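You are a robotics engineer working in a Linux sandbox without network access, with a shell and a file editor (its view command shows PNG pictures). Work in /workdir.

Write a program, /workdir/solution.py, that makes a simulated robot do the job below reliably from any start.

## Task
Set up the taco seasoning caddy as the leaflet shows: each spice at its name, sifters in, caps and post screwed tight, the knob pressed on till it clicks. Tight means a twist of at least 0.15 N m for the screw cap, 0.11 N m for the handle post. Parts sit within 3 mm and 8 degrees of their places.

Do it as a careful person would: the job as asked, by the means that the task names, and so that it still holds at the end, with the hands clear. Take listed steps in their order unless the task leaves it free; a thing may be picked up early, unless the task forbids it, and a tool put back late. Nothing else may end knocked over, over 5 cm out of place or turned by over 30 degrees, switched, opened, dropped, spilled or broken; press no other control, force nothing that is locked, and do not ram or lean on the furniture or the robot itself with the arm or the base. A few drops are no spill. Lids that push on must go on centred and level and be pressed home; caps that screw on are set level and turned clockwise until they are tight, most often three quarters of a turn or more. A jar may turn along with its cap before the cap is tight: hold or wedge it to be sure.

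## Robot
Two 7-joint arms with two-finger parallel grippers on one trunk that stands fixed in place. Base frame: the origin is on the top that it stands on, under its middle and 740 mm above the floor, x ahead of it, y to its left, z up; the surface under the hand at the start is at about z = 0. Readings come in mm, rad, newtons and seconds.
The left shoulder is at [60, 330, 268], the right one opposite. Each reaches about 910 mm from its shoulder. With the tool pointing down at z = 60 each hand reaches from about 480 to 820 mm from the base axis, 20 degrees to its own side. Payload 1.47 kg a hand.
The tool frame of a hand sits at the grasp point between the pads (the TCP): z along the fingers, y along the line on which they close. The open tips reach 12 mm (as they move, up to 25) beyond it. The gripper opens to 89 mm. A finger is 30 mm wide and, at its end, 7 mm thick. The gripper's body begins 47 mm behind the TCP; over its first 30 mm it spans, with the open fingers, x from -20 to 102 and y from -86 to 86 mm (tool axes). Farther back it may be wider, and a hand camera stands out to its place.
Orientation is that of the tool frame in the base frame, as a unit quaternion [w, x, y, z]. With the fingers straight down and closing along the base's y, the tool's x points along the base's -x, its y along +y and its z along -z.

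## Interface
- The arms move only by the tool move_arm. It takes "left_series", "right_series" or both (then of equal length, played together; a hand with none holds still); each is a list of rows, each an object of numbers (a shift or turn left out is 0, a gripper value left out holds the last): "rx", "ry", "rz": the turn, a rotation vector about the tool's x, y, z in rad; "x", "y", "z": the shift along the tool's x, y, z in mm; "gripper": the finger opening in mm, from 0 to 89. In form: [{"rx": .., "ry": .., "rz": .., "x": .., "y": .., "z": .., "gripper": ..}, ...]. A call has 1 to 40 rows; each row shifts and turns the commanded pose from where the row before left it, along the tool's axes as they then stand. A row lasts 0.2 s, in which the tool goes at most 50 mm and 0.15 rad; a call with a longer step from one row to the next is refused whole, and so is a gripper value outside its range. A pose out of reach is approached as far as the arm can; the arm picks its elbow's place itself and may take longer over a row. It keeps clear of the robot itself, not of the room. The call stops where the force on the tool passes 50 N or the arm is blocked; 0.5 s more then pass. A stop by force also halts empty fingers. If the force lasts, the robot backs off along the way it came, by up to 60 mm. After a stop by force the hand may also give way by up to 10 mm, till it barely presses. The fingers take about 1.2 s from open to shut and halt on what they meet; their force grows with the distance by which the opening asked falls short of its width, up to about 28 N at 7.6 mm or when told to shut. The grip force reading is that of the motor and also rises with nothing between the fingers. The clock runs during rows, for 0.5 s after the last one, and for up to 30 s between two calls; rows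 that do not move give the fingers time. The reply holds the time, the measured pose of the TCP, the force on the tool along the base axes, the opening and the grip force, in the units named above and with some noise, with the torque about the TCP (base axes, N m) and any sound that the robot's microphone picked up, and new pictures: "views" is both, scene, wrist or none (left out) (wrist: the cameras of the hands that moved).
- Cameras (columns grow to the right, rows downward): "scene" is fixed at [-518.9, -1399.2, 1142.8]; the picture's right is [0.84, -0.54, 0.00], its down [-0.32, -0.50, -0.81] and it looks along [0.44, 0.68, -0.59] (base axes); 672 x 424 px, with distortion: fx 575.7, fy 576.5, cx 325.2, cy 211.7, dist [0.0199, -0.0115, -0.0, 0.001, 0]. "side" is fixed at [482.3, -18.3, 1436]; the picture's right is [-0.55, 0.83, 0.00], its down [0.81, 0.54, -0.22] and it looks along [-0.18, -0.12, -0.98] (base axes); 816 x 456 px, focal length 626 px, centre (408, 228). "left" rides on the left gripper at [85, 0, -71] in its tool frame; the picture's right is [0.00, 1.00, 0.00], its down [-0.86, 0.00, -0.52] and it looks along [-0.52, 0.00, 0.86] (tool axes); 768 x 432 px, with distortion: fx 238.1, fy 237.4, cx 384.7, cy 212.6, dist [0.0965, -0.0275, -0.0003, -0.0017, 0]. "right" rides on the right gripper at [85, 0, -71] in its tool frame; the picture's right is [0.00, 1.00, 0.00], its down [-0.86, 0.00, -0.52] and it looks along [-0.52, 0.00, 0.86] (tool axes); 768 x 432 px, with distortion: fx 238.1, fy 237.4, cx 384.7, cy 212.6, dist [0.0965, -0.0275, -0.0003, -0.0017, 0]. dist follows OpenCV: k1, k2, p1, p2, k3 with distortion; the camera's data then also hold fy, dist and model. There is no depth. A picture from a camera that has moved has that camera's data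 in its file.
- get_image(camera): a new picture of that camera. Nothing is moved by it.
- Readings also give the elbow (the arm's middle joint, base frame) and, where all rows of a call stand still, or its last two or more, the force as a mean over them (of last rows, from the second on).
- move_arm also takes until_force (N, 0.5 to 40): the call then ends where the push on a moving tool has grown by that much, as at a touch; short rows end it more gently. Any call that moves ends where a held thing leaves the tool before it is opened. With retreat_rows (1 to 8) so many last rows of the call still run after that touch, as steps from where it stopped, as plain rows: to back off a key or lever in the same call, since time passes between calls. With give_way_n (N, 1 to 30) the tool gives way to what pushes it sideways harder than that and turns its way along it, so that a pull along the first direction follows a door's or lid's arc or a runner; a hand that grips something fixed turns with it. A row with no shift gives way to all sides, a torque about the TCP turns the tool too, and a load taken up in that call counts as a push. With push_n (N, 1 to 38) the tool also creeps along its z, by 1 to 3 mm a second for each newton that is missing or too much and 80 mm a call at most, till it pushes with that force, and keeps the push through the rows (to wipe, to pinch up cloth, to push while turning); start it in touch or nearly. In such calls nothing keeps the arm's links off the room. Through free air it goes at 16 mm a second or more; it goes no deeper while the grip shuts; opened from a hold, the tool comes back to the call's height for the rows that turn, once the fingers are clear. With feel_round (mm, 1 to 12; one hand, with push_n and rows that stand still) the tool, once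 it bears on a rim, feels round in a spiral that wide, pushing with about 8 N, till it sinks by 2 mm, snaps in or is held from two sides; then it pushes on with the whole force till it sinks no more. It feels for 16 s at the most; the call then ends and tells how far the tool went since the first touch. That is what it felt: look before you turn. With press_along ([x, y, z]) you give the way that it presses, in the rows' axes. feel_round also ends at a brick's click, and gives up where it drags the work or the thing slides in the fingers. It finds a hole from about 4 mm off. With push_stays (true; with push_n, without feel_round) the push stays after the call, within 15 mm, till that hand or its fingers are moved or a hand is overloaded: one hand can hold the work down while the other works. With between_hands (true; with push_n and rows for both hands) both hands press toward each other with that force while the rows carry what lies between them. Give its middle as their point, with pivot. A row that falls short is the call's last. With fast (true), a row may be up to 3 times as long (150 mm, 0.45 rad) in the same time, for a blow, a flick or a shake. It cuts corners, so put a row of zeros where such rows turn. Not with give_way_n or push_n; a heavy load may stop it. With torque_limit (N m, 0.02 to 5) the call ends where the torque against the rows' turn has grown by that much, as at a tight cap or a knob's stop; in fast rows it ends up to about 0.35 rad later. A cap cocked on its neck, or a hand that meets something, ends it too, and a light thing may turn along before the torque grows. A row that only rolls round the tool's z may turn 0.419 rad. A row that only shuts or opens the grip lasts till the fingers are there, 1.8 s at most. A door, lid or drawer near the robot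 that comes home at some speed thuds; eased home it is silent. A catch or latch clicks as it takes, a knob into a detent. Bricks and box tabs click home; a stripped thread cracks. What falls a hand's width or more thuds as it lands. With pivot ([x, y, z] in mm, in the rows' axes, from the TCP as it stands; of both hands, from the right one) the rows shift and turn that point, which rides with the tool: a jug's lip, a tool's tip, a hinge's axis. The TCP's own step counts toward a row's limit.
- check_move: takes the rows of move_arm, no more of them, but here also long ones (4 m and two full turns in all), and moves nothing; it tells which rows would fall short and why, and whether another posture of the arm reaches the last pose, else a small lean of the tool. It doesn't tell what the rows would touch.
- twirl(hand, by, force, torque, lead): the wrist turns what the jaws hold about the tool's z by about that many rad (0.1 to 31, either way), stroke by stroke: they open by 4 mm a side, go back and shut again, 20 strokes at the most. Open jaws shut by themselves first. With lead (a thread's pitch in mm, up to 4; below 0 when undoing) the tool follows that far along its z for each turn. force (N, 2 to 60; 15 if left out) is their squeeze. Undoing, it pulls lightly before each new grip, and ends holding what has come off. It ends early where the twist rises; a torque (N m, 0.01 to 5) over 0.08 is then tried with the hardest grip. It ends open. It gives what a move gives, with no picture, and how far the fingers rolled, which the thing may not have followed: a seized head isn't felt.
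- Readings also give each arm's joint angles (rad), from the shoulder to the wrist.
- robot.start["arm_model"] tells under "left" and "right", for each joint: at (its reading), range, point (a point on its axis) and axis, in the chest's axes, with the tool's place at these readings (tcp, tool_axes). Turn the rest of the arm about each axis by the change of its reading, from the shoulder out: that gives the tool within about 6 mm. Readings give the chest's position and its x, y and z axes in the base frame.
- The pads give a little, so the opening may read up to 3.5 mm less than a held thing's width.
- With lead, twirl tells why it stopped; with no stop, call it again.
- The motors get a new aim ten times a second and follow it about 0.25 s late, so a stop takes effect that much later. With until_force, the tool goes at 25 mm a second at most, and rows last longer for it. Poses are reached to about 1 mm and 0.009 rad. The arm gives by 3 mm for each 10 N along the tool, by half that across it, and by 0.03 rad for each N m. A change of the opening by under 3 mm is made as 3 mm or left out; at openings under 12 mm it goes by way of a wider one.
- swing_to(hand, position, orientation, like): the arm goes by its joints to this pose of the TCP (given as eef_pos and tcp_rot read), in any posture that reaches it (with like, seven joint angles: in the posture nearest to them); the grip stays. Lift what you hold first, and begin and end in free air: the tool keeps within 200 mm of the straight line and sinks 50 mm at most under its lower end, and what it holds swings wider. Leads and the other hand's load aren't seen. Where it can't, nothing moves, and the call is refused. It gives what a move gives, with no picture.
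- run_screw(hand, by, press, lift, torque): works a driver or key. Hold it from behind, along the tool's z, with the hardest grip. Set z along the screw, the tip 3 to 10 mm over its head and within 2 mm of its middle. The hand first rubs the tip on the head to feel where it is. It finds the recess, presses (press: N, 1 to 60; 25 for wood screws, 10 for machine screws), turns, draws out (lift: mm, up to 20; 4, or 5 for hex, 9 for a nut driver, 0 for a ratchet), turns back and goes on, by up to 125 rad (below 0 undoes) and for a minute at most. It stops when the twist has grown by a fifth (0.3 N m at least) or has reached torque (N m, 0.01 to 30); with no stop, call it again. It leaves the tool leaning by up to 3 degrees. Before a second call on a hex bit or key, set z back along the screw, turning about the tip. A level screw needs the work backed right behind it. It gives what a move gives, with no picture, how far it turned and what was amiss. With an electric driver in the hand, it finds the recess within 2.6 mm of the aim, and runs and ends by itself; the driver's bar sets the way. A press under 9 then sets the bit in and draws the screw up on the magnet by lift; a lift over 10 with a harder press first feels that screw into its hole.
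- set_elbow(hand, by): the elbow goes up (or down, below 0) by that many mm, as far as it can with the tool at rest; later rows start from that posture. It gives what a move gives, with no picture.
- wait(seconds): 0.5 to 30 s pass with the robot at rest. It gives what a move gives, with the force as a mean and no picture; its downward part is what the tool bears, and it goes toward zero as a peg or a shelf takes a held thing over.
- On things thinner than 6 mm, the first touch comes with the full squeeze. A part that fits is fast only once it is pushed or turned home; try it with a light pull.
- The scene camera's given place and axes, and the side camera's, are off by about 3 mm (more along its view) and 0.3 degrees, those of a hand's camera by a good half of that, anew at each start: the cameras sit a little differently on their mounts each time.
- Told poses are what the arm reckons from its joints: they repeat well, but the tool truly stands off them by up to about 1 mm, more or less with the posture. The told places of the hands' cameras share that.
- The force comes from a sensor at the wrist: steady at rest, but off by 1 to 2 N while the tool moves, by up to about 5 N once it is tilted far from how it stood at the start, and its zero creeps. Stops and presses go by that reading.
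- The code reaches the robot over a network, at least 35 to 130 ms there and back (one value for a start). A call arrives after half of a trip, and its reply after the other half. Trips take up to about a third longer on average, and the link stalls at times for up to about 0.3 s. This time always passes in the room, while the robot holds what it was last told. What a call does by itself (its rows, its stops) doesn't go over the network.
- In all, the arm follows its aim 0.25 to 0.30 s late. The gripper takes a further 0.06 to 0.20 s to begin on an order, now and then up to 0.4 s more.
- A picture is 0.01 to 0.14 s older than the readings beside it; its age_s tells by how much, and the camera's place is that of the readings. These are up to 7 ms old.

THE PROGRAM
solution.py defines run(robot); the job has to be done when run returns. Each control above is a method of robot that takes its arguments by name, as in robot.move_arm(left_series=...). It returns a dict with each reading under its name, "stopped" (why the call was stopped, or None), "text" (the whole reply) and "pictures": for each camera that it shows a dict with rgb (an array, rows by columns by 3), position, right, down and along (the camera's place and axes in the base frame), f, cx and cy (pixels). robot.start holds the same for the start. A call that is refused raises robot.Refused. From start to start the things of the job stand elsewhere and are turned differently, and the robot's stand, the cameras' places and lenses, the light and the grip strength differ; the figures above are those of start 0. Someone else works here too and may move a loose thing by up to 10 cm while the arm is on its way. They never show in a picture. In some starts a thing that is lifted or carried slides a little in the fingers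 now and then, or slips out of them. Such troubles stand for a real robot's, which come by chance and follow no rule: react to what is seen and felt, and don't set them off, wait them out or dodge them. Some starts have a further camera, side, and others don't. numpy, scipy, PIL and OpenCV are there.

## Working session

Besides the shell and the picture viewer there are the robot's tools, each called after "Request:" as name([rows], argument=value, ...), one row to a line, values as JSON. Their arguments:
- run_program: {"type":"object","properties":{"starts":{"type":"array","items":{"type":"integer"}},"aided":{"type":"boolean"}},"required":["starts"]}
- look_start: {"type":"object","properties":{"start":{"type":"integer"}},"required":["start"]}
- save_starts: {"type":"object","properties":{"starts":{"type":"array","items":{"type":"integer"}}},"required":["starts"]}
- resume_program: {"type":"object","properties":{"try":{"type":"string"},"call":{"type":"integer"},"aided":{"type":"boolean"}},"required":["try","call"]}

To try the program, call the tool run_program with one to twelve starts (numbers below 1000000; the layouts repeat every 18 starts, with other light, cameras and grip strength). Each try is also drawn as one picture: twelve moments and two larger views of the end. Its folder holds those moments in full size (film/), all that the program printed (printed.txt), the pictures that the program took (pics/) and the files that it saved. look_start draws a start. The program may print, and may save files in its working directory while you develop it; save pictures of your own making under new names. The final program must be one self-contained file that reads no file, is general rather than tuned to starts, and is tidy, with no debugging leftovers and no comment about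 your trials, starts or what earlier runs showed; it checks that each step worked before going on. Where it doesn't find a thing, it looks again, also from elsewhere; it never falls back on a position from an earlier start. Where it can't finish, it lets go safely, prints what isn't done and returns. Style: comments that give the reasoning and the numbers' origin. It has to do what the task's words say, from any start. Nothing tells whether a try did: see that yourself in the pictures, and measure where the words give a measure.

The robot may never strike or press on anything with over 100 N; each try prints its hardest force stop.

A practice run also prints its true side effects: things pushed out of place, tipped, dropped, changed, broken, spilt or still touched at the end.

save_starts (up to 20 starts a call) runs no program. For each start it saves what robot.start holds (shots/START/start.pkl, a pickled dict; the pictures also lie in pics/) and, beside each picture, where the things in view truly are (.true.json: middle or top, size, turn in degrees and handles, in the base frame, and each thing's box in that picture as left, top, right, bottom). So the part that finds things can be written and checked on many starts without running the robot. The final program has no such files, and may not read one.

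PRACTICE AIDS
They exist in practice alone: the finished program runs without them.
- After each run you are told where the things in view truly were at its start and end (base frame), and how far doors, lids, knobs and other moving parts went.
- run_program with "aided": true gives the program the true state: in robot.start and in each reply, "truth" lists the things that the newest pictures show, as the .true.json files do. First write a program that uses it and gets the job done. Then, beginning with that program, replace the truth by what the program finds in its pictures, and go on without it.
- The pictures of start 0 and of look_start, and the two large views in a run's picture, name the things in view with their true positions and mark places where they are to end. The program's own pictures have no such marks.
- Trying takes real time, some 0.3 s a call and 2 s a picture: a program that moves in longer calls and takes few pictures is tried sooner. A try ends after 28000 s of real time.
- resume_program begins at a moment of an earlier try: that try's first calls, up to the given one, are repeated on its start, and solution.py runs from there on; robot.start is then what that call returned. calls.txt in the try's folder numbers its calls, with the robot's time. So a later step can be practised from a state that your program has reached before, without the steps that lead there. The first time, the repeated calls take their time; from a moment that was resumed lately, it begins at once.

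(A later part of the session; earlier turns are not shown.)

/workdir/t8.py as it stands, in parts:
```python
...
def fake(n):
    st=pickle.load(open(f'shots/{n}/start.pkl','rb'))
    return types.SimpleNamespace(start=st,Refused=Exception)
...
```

Request:
run_program(starts=[0,3,8,1009,1010,1012,1015], aided=true)

```text
start 0: the program ran to its end; ended at 349 s after 188 calls; force stops 0; side effects: none; picture: runs/018_start0/film.png
truly, at the start (base frame, mm): chilli shaker middle [532.0, 62.0, 21.0], turned 170.0 degrees; cumin shaker middle [270.0, 140.0, 48.0], turned -93.0 degrees; paprika shaker middle [161.0, 12.0, 41.0], turned -120.0 degrees; garlic shaker middle [164.0, 117.0, 41.0], turned 19.0 degrees; oregano shaker middle [478.0, -7.0, 48.0], turned -153.0 degrees; sifter insert middle [173.0, -367.0, 7.0], turned 26.0 degrees; sifter insert middle [175.0, -441.0, 7.0], turned 113.0 degrees; sifter insert middle [283.0, -555.0, 14.0], turned 20.0 degrees; sifter insert middle [310.0, -351.0, 14.0], turned 84.0 degrees; sifter insert middle [317.0, -465.0, 14.0], turned -90.0 degrees; screw cap middle [383.0, -390.0, 19.0], turned -90.0 degrees; screw cap middle [420.0, -470.0, 19.0], turned 120.0 degrees; screw cap middle [355.0, -590.0, 16.0], turned 57.0 degrees; screw cap middle [448.0, -390.0, 19.0], turned -90.0 degrees; screw cap middle [492.0, -460.0, 17.0], turned -176.0 degrees; handle post middle [440.0, 140.0, 76.0], turned -90.0 degrees
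truly, at the end (base frame, mm): chilli shaker middle [408.0, 14.0, 48.0], turned 21.0 degrees; cumin shaker middle [178.0, -258.0, 21.0], turned 100.0 degrees; paprika shaker middle [399.0, -238.0, 63.0], turned -126.0 degrees; garlic shaker middle [398.0, -162.0, 63.0], turned 36.0 degrees; oregano shaker middle [325.0, -138.0, 63.0], turned -162.0 degrees; sifter insert middle [173.0, -367.0, 7.0], turned 26.0 degrees; sifter insert middle [175.0, -441.0, 7.0], turned 113.0 degrees; sifter insert middle [283.0, -555.0, 14.0], turned 20.0 degrees; sifter insert middle [310.0, -351.0, 14.0], turned 84.0 degrees; sifter insert middle [317.0, -465.0, 14.0], turned -90.0 degrees; screw cap middle [383.0, -390.0, 19.0], turned -90.0 degrees; screw cap middle [420.0, -470.0, 19.0], turned 120.0 degrees; screw cap middle [355.0, -590.0, 16.0], turned 57.0 degrees; screw cap middle [448.0, -390.0, 19.0], turned -90.0 degrees; screw cap middle [492.0, -460.0, 17.0], turned -176.0 degrees; handle post middle [440.0, 140.0, 76.0], turned -90.0 degrees
AttributeError: 'float' object has no attribute 'max' | [188 350s] END cpu 96 real 453 pics 63 MB 468 |  troubles 3

start 3: the program ran to its end; ended at 1275 s after 627 calls; force stops 0; side effects: none; picture: runs/018_start3/film.png
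truly, at the start (base frame, mm): chilli shaker middle [459.0, 248.0, 48.0], turned -32.0 degrees; cumin shaker middle [182.0, 318.0, 21.0], turned 131.0 degrees; paprika shaker middle [171.0, 189.0, 41.0], turned -128.0 degrees; garlic shaker middle [296.0, 252.0, 48.0], turned 171.0 degrees; oregano shaker middle [383.0, 253.0, 48.0], turned -104.0 degrees; sifter insert middle [245.0, -348.0, 14.0], turned -129.0 degrees; sifter insert middle [252.0, -265.0, 14.0], turned -90.0 degrees; sifter insert middle [182.0, -149.0, 7.0], turned -176.0 degrees; sifter insert middle [262.0, -162.0, 14.0], turned -33.0 degrees; sifter insert middle [309.0, -303.0, 14.0], turned 93.0 degrees; screw cap middle [383.0, -190.0, 19.0], turned -90.0 degrees; screw cap middle [383.0, -265.0, 19.0], turned -90.0 degrees; screw cap middle [372.0, -419.0, 12.0], turned 71.0 degrees; screw cap middle [476.0, -172.0, 19.0], turned -72.0 degrees; screw cap middle [457.0, -327.0, 19.0], turned 118.0 degrees; handle post middle [448.0, 347.0, 76.0], turned -91.0 degrees
truly, at the end (base frame, mm): chilli shaker middle [278.0, 1.0, 63.0], turned -3.0 degrees; cumin shaker middle [324.0, -62.0, 63.0], turned 71.0 degrees; paprika shaker middle [397.0, -38.0, 63.0], turned -126.0 degrees; garlic shaker middle [398.0, 39.0, 63.0], turned -145.0 degrees; oregano shaker middle [324.0, 63.0, 63.0], turned -74.0 degrees; sifter insert middle [397.0, -38.0, 104.0], turned -135.0 degrees; sifter insert middle [397.0, 39.0, 103.0], turned -90.0 degrees; sifter insert middle [323.0, 64.0, 103.0], turned -176.0 degrees; sifter insert middle [324.0, -62.0, 103.0], turned -37.0 degrees; sifter insert middle [279.0, 1.0, 103.0], turned 133.0 degrees; screw cap middle [278.0, 1.0, 102.0], turned 168.0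 degrees; screw cap middle [324.0, 63.0, 102.0], turned -165.0 degrees; screw cap middle [397.0, -38.0, 102.0], turned -12.0 degrees; screw cap middle [324.0, -62.0, 102.0], turned -160.0 degrees; screw cap middle [398.0, 39.0, 102.0], turned 52.0 degrees; handle post middle [344.0, 1.0, 91.0], turned 70.0 degrees
The caddy is set up. | [627 1275s] END cpu 133 real 1972 pics 192 MB 486 |  troubles 5

start 8: the program ran to its end; ended at 1097 s after 528 calls; force stops 0; side effects: none; picture: runs/018_start8/film.png
truly, at the start (base frame, mm): chilli shaker middle [531.0, 188.0, 21.0], turned 3.0 degrees; cumin shaker middle [325.0, 248.0, 48.0], turned -166.0 degrees; paprika shaker middle [302.0, 127.0, 48.0], turned 70.0 degrees; garlic shaker middle [171.0, 193.0, 41.0], turned -176.0 degrees; oregano shaker middle [452.0, 108.0, 48.0], turned 64.0 degrees; sifter insert middle [263.0, -272.0, 14.0], turned -81.0 degrees; sifter insert middle [246.0, -390.0, 14.0], turned 177.0 degrees; sifter insert middle [252.0, -440.0, 14.0], turned -90.0 degrees; sifter insert middle [306.0, -435.0, 14.0], turned -82.0 degrees; sifter insert middle [182.0, -344.0, 7.0], turned -7.0 degrees; screw cap middle [383.0, -290.0, 19.0], turned -90.0 degrees; screw cap middle [396.0, -369.0, 19.0], turned 86.0 degrees; screw cap middle [311.0, -517.0, 12.0], turned 53.0 degrees; screw cap middle [448.0, -290.0, 19.0], turned -90.0 degrees; screw cap middle [464.0, -358.0, 19.0], turned -157.0 degrees; handle post middle [440.0, 240.0, 76.0], turned -90.0 degrees
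truly, at the end (base frame, mm): chilli shaker middle [279.0, -99.0, 63.0], turned 178.0 degrees; cumin shaker middle [324.0, -162.0, 63.0], turned 161.0 degrees; paprika shaker middle [398.0, -138.0, 63.0], turned 53.0 degrees; garlic shaker middle [398.0, -61.0, 63.0], turned -146.0 degrees; oregano shaker middle [324.0, -36.0, 63.0], turned 107.0 degrees; sifter insert middle [324.0, -162.0, 103.0], turned -81.0 degrees; sifter insert middle [398.0, -60.0, 103.0], turned -179.0 degrees; sifter insert middle [397.0, -137.0, 103.0], turned -97.0 degrees; sifter insert middle [279.0, -99.0, 103.0], turned -84.0 degrees; screw cap middle [398.0, -138.0, 102.0], turned -163.0 degrees; screw cap middle [324.0, -162.0, 102.0], turned -17.0 degrees; screw cap middle [324.0, -36.0, 102.0], turned -18.0 degrees; screw cap middle [279.0, -99.0, 102.0], turned 169.0 degrees; screw cap middle [398.0, -61.0, 102.0], turned 122.0 degrees; handle post middle [344.0, -99.0, 91.0], turned 52.0 degrees; handle knob middle [344.0, -99.0, 159.0], turned -167.0 degrees
The caddy is set up. | [528 1097s] END cpu 110 real 1689 pics 157 MB 484 |  troubles 3

start 1009: the program ran to its end; ended at 1333 s after 700 calls; force stops 1, the hardest at 50 N; side effects: none; picture: runs/018_start1009/film.png
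truly, at the start (base frame, mm): chilli shaker middle [385.0, 330.0, 48.0], turned -1.0 degrees; cumin shaker middle [170.0, 336.0, 41.0], turned 104.0 degrees; paprika shaker middle [307.0, 157.0, 48.0], turned -170.0 degrees; garlic shaker middle [193.0, 184.0, 44.0], turned 26.0 degrees; oregano shaker middle [454.0, 268.0, 48.0], turned -153.0 degrees; sifter insert middle [228.0, -186.0, 14.0], turned -177.0 degrees; sifter insert middle [173.0, -168.0, 7.0], turned -23.0 degrees; sifter insert middle [287.0, -325.0, 14.0], turned -115.0 degrees; sifter insert middle [317.0, -190.0, 14.0], turned -90.0 degrees; sifter insert middle [294.0, -258.0, 14.0], turned 33.0 degrees; screw cap middle [383.0, -190.0, 19.0], turned -90.0 degrees; screw cap middle [383.0, -265.0, 19.0], turned -90.0 degrees; screw cap middle [383.0, -340.0, 19.0], turned -90.0 degrees; screw cap middle [481.0, -179.0, 19.0], turned 9.0 degrees; screw cap middle [448.0, -265.0, 19.0], turned -90.0 degrees; handle post middle [440.0, 340.0, 76.0], turned -90.0 degrees
truly, at the end (base frame, mm): chilli shaker middle [279.0, 0.0, 63.0], turned 90.0 degrees; cumin shaker middle [325.0, -63.0, 63.0], turned 71.0 degrees; paprika shaker middle [307.0, 157.0, 48.0], turned -170.0 degrees; garlic shaker middle [193.0, 183.0, 44.0], turned 26.0 degrees; oregano shaker middle [446.0, 262.0, 48.0], turned -171.0 degrees; sifter insert middle [228.0, -186.0, 14.0], turned -177.0 degrees; sifter insert middle [173.0, -168.0, 7.0], turned -23.0 degrees; sifter insert middle [279.0, 1.0, 103.0], turned -100.0 degrees; sifter insert middle [325.0, -63.0, 103.0], turned -93.0 degrees; sifter insert middle [369.0, -296.0, 14.0], turned -121.0 degrees; screw cap middle [420.0, -282.0, 29.0], turned 44.0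 degrees; screw cap middle [279.0, 0.0, 102.0], turned 170.0 degrees; screw cap middle [375.0, -341.0, 19.0], turned -89.0 degrees; screw cap middle [325.0, -63.0, 102.0], turned -76.0 degrees; screw cap middle [451.0, -263.0, 19.0], turned -90.0 degrees; handle post middle [345.0, 0.0, 91.0], turned -105.0 degrees
Not done: knob | [700 1333s] END cpu 272 real 1656 pics 257 MB 472 |  troubles 12

start 1010: the program ran to its end; ended at 707 s after 337 calls; force stops 0; side effects: none; picture: runs/018_start1010/film.png
truly, at the start (base frame, mm): chilli shaker middle [459.0, 175.0, 48.0], turned -152.0 degrees; cumin shaker middle [320.0, 340.0, 48.0], turned -145.0 degrees; paprika shaker middle [223.0, 239.0, 48.0], turned 111.0 degrees; garlic shaker middle [169.0, 162.0, 41.0], turned -114.0 degrees; oregano shaker middle [471.0, 249.0, 48.0], turned 104.0 degrees; sifter insert middle [224.0, -164.0, 14.0], turned -172.0 degrees; sifter insert middle [173.0, -144.0, 7.0], turned -176.0 degrees; sifter insert middle [290.0, -319.0, 14.0], turned 64.0 degrees; sifter insert middle [223.0, -227.0, 14.0], turned -27.0 degrees; sifter insert middle [301.0, -156.0, 14.0], turned -46.0 degrees; screw cap middle [383.0, -190.0, 19.0], turned -90.0 degrees; screw cap middle [383.0, -265.0, 19.0], turned -90.0 degrees; screw cap middle [337.0, -419.0, 12.0], turned 93.0 degrees; screw cap middle [492.0, -196.0, 17.0], turned 105.0 degrees; screw cap middle [448.0, -265.0, 19.0], turned -90.0 degrees; handle post middle [440.0, 340.0, 76.0], turned -90.0 degrees
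truly, at the end (base frame, mm): chilli shaker middle [414.0, 240.0, 28.0], turned 4.0 degrees; cumin shaker middle [324.0, -62.0, 63.0], turned -108.0 degrees; paprika shaker middle [223.0, 239.0, 48.0], turned 111.0 degrees; garlic shaker middle [169.0, 162.0, 41.0], turned -114.0 degrees; oregano shaker middle [471.0, 249.0, 48.0], turned 104.0 degrees; sifter insert middle [224.0, -164.0, 14.0], turned -172.0 degrees; sifter insert middle [173.0, -144.0, 7.0], turned -176.0 degrees; sifter insert middle [290.0, -319.0, 14.0], turned 64.0 degrees; sifter insert middle [223.0, -227.0, 14.0], turned -27.0 degrees; sifter insert middle [301.0, -156.0, 14.0], turned -46.0 degrees; screw cap middle [383.0, -190.0, 19.0], turned -90.0 degrees; screw cap middle [383.0, -265.0, 19.0], turned -90.0 degrees; screw cap middle [337.0, -419.0, 12.0], turned 93.0 degrees; screw cap middle [492.0, -196.0, 17.0], turned 105.0 degrees; screw cap middle [448.0, -265.0, 19.0], turned -90.0 degrees; handle post middle [440.0, 340.0, 76.0], turned -90.0 degrees
Not done: CHILLI, sifter of CHILLI, cap of CHILLI, sifter of CUMIN, cap of CUMIN, post, kn | [337 707s] END cpu 282 real 917 pics 137 MB 586 |  troubles 7

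start 1012: the program ran to its end; ended at 516 s after 265 calls; force stops 0; side effects: none; picture: runs/018_start1012/film.png
truly, at the start (base frame, mm): chilli shaker middle [411.0, 298.0, 48.0], turned 167.0 degrees; cumin shaker middle [172.0, 440.0, 41.0], turned -99.0 degrees; paprika shaker middle [263.0, 260.0, 48.0], turned -31.0 degrees; garlic shaker middle [169.0, 264.0, 41.0], turned -66.0 degrees; oregano shaker middle [349.0, 410.0, 48.0], turned 82.0 degrees; sifter insert middle [175.0, -142.0, 7.0], turned 78.0 degrees; sifter insert middle [180.0, -55.0, 7.0], turned -10.0 degrees; sifter insert middle [316.0, -229.0, 14.0], turned -96.0 degrees; sifter insert middle [250.0, -136.0, 14.0], turned -12.0 degrees; sifter insert middle [323.0, -76.0, 14.0], turned 149.0 degrees; screw cap middle [383.0, -90.0, 19.0], turned -90.0 degrees; screw cap middle [383.0, -165.0, 19.0], turned -90.0 degrees; screw cap middle [372.0, -293.0, 16.0], turned 85.0 degrees; screw cap middle [472.0, -77.0, 19.0], turned 75.0 degrees; screw cap middle [471.0, -178.0, 19.0], turned -87.0 degrees; handle post middle [440.0, 440.0, 76.0], turned -90.0 degrees
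truly, at the end (base frame, mm): chilli shaker middle [411.0, 298.0, 48.0], turned 167.0 degrees; cumin shaker middle [324.0, 38.0, 63.0], turned -108.0 degrees; paprika shaker middle [406.0, 433.0, 30.0], turned 149.0 degrees; garlic shaker middle [169.0, 264.0, 41.0], turned -66.0 degrees; oregano shaker middle [347.0, 410.0, 48.0], turned 80.0 degrees; sifter insert middle [175.0, -142.0, 7.0], turned 78.0 degrees; sifter insert middle [180.0, -55.0, 7.0], turned -10.0 degrees; sifter insert middle [316.0, -229.0, 14.0], turned -96.0 degrees; sifter insert middle [250.0, -136.0, 14.0], turned -12.0 degrees; sifter insert middle [323.0, -76.0, 14.0], turned 149.0 degrees; screw cap middle [383.0, -90.0, 19.0], turned -90.0 degrees; screw cap middle [383.0, -165.0, 19.0], turned -90.0 degrees; screw cap middle [372.0, -293.0, 16.0], turned 85.0 degrees; screw cap middle [472.0, -77.0, 19.0], turned 75.0 degrees; screw cap middle [471.0, -178.0, 19.0], turned -87.0 degrees; handle post middle [416.0, 360.0, 18.0], turned 137.0 degrees
Not done: PAPRIKA, sifter of PAPRIKA, cap of PAPRIKA, sifter of CUMIN, cap of CUMIN, post, | [265 516s] END cpu 211 real 724 pics 116 MB 570 |  troubles 4

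start 1015: the program ran to its end; ended at 295 s after 143 calls; force stops 0; side effects: caddy leaflet is still touched; picture: runs/018_start1015/film.png
truly, at the start (base frame, mm): chilli shaker middle [324.0, 392.0, 48.0], turned 112.0 degrees; cumin shaker middle [139.0, 411.0, 41.0], turned -173.0 degrees; paprika shaker middle [233.0, 353.0, 48.0], turned 13.0 degrees; garlic shaker middle [152.0, 237.0, 45.0], turned -102.0 degrees; oregano shaker middle [418.0, 309.0, 48.0], turned 39.0 degrees; sifter insert middle [191.0, -121.0, 14.0], turned -46.0 degrees; sifter insert middle [126.0, -154.0, 7.0], turned -118.0 degrees; sifter insert middle [202.0, -290.0, 14.0], turned -90.0 degrees; sifter insert middle [267.0, -140.0, 14.0], turned -90.0 degrees; sifter insert middle [263.0, -244.0, 14.0], turned -94.0 degrees; screw cap middle [333.0, -140.0, 19.0], turned -90.0 degrees; screw cap middle [333.0, -215.0, 19.0], turned -90.0 degrees; screw cap middle [313.0, -366.0, 12.0], turned 80.0 degrees; screw cap middle [398.0, -140.0, 19.0], turned -90.0 degrees; screw cap middle [398.0, -215.0, 19.0], turned -90.0 degrees; handle post middle [390.0, 390.0, 76.0], turned -90.0 degrees
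truly, at the end (base frame, mm): chilli shaker middle [324.0, 393.0, 48.0], turned 112.0 degrees; cumin shaker middle [538.0, 367.0, 41.0], turned -170.0 degrees; paprika shaker middle [306.0, 336.0, 51.0], turned -23.0 degrees; garlic shaker middle [152.0, 237.0, 45.0], turned -102.0 degrees; oregano shaker middle [418.0, 309.0, 48.0], turned 39.0 degrees; sifter insert middle [191.0, -121.0, 14.0], turned -46.0 degrees; sifter insert middle [126.0, -154.0, 7.0], turned -118.0 degrees; sifter insert middle [202.0, -290.0, 14.0], turned -90.0 degrees; sifter insert middle [267.0, -140.0, 14.0], turned -90.0 degrees; sifter insert middle [263.0, -244.0, 14.0], turned -94.0 degrees; screw cap middle [333.0, -140.0, 19.0], turned -90.0 degrees; screw cap middle [333.0, -215.0, 19.0], turned -90.0 degrees; screw cap middle [313.0, -366.0, 12.0], turned 80.0 degrees; screw cap middle [398.0, -140.0, 19.0], turned -90.0 degrees; screw cap middle [398.0, -215.0, 19.0], turned -90.0 degrees; handle post middle [390.0, 390.0, 76.0], turned -90.0 degrees
AttributeError: 'float' object has no attribute 'max' | [143 295s] END cpu 108 real 445 pics 55 MB 462 |  troubles 4
```

```bash
cd /workdir
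cat > lv.sh <<'EOF'
#!/bin/bash
# lv.sh run a b [all] : log lines for calls a..b
if [ -n "$4" ]; then awk -F'[][ ]' -v a=$2 -v b=$3 '$2>=a && $2<=b' runs/$1/log.txt | cut -c1-260; else awk -F'[][ ]' -v a=$2 -v b=$3 '$2>=a && $2<=b' runs/$1/log.txt | grep -v '    \. \|follow_caddy True' | cut -c1-230; fi
EOF
chmod +x lv.sh; ./lv.sh 018_start0 41 200 | grep -v "refit\|take_hold\|insert sh"; tail -22 runs/018_start0/log.txt | grep -v '^    ' | cut -c1-150
```

```text
[42 66s] calibrate left [345.01, -200.14] 36.03 q 0.56 [-1.  -1.2  0.9] 
[42 66s] read_pockets True 0.71
[42 66s] take_stock PAPR[162,12,42]/1/r14 OREG[477,-7,49]/0/r11 CHIL[531,62,21]/89/r11 GARL[164,119,43]/2/r11 CUMI[271,140,48]/2/r10 post[440,140,75]/0/r14. (16.3s)
[42 66s] take_stock sift[315,-465,15]/1/r12 sift[308,-351,14]/2/r12 sift[281,-554,14]/2/r10 sift[171,-367,8]/2/r10 sift[173,-441,7]/1/r9 cap[446,-390,19]/1/r13 cap[381,-389,19]/1/r12 cap[418,-470,19]/1/r12 cap[490,-459,17]/18/r11 
[42 66s] choose == PAPRIKA: PAPRIKA [161.7  12.1  42.1] left at [161.3  12.4  62.8] yaw -119 slant 1 play 14 straight True 
[53 107s] check_slide foot [-0.1 -0.  62. ] q 0.50 err [0.  0.1 0.3] paprika tilt 0 
[62 117s] seat inspect new shaker off [ 0.3 -0.   0.1] tilt 0.5 q 0.53 rating 14.0 n 2 err [-0.2 -0.4  0.1] paprika tilt 0
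[62 117s] choose == CUMIN: CUMIN [271.3 139.9  48. ] left at [272.1 139.8  68.7] yaw -94 slant 2 play 14 straight True 
[72 134s] TROUBLE in carry the CUMIN slipped out of the fingers
[96 162s] seat look_again new shaker off [-3.6  2.2 -2.4] tilt 1.5 q 0.12 rating 2.4 n 2 err [-76.6 -22.7  -2.4] paprika tilt 0
[96 162s] take_stock GARL[164,117,41]/2/r18 OREG[478,-6,48]/1/r18 CHIL[532,61,21]/87/r11 CUMI[176,-259,21]/90/r10 post[440,140,75]/0/r12. (30.7s)
[96 162s] choose == GARLIC: GARLIC [164.  117.4  40.8] left at [164.6 117.4  61.5] yaw 20 slant 3 play 14 straight True 
[108 211s] check_slide foot [ 4.5  0.  60.9] q 0.31 err [ 0.7 -0.  -0.3] garlic tilt 0 
[117 222s] seat inspect new shaker off [-0.1 -1.8 -0.3] tilt 1.1 q 0.50 rating 14.3 n 2 err [ 0.4 -0.5 -0.3] garlic tilt 0
[117 222s] choose == OREGANO: OREGANO [477.9  -6.5  47.6] left at [477.8  -6.9  68.3] yaw -63 slant 1 play 14 straight True 
[128 238s] check_slide foot [-0.7  0.  62.4] q 0.54 err [0.2 0.1 0. ] oregano tilt 0 
[137 248s] seat inspect new shaker off [-1.7 -0.8  0.5] tilt 1.0 q 0.50 rating 11.7 n 2 err [-1.  -0.2  0.5] oregano tilt 0
[137 248s] choose == CHILLI: CHILLI [532.1  61.2  21.3] left at [536.2  60.9  35. ] yaw -10 slant 13 play 14 straight False 
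[150 268s] TROUBLE in advance the CHILLI was set down for a better grasp
[172 295s] seat look_again new shaker off [ 2.  -4.  -1.9] tilt 3.6 q 0.11 rating 1.8 n 2 err [-46.  -64.8  -2. ] oregano tilt 0
[172 295s] take_stock CHIL[408,13,28]/90/r17 CUMI[176,-259,21]/90/r9 post[440,140,75]/0/r18. (31.4s)
[172 295s] choose == CHILLI: CHILLI [408.   13.3  28.2] left at [422.8  18.7  38.7] yaw 19 slant 40 play 14 straight False 
[186 347s] TROUBLE in advance the CHILLI was set down for a better grasp
[188 350s] follow_caddy False [345.1, -200.34] 36.08 q 0.00 
[188 350s] follow_caddy False [345.1, -200.34] 36.08 q 0.00 
[188 350s] END cpu 96 real 453 pics 63 MB 468
  File "solution.py", line 1696, in run
  File "solution.py", line 1677, in run
  File "solution.py", line 1744, in new
  File "solution.py", line 1652, in look_again
  File "solution.py", line 1530, in sitting
  File "solution.py", line 1766, in best_fit
  File "solution.py", line 476, in best_fit
AttributeError: 'float' object has no attribute 'max'
[188 350s] END cpu 96 real 453 pics 63 MB 468
```

```bash
cd /workdir; ls; wc -l src/*.py
```

```text
base.py
build.sh
dev.py
devexp.py
exp.py
fake.py
fit0.py
geo.py
kin.py
lg.sh
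lv.sh
mont.py
pics
pk.py
runs
shots
sol.py
solution.py
src
start0
summ.py
summ.txt
t0.py
t1.py
t10.py
t11.py
t12.py
t13.py
t2.py
t3.py
t4.py
t5.py
t6.py
t7.py
t8.py
t9.py
tj.py
tl.py
tmp
   89 src/00_head.py
   36 src/10_edges.py
   86 src/15_models.py
  200 src/20_shot.py
  169 src/30_find.py
  170 src/40_arm.py
  124 src/50_room.py
  244 src/60_plan.py
  171 src/70_look.py
  265 src/80_work.py
  146 src/90_job.py
 1700 total
```

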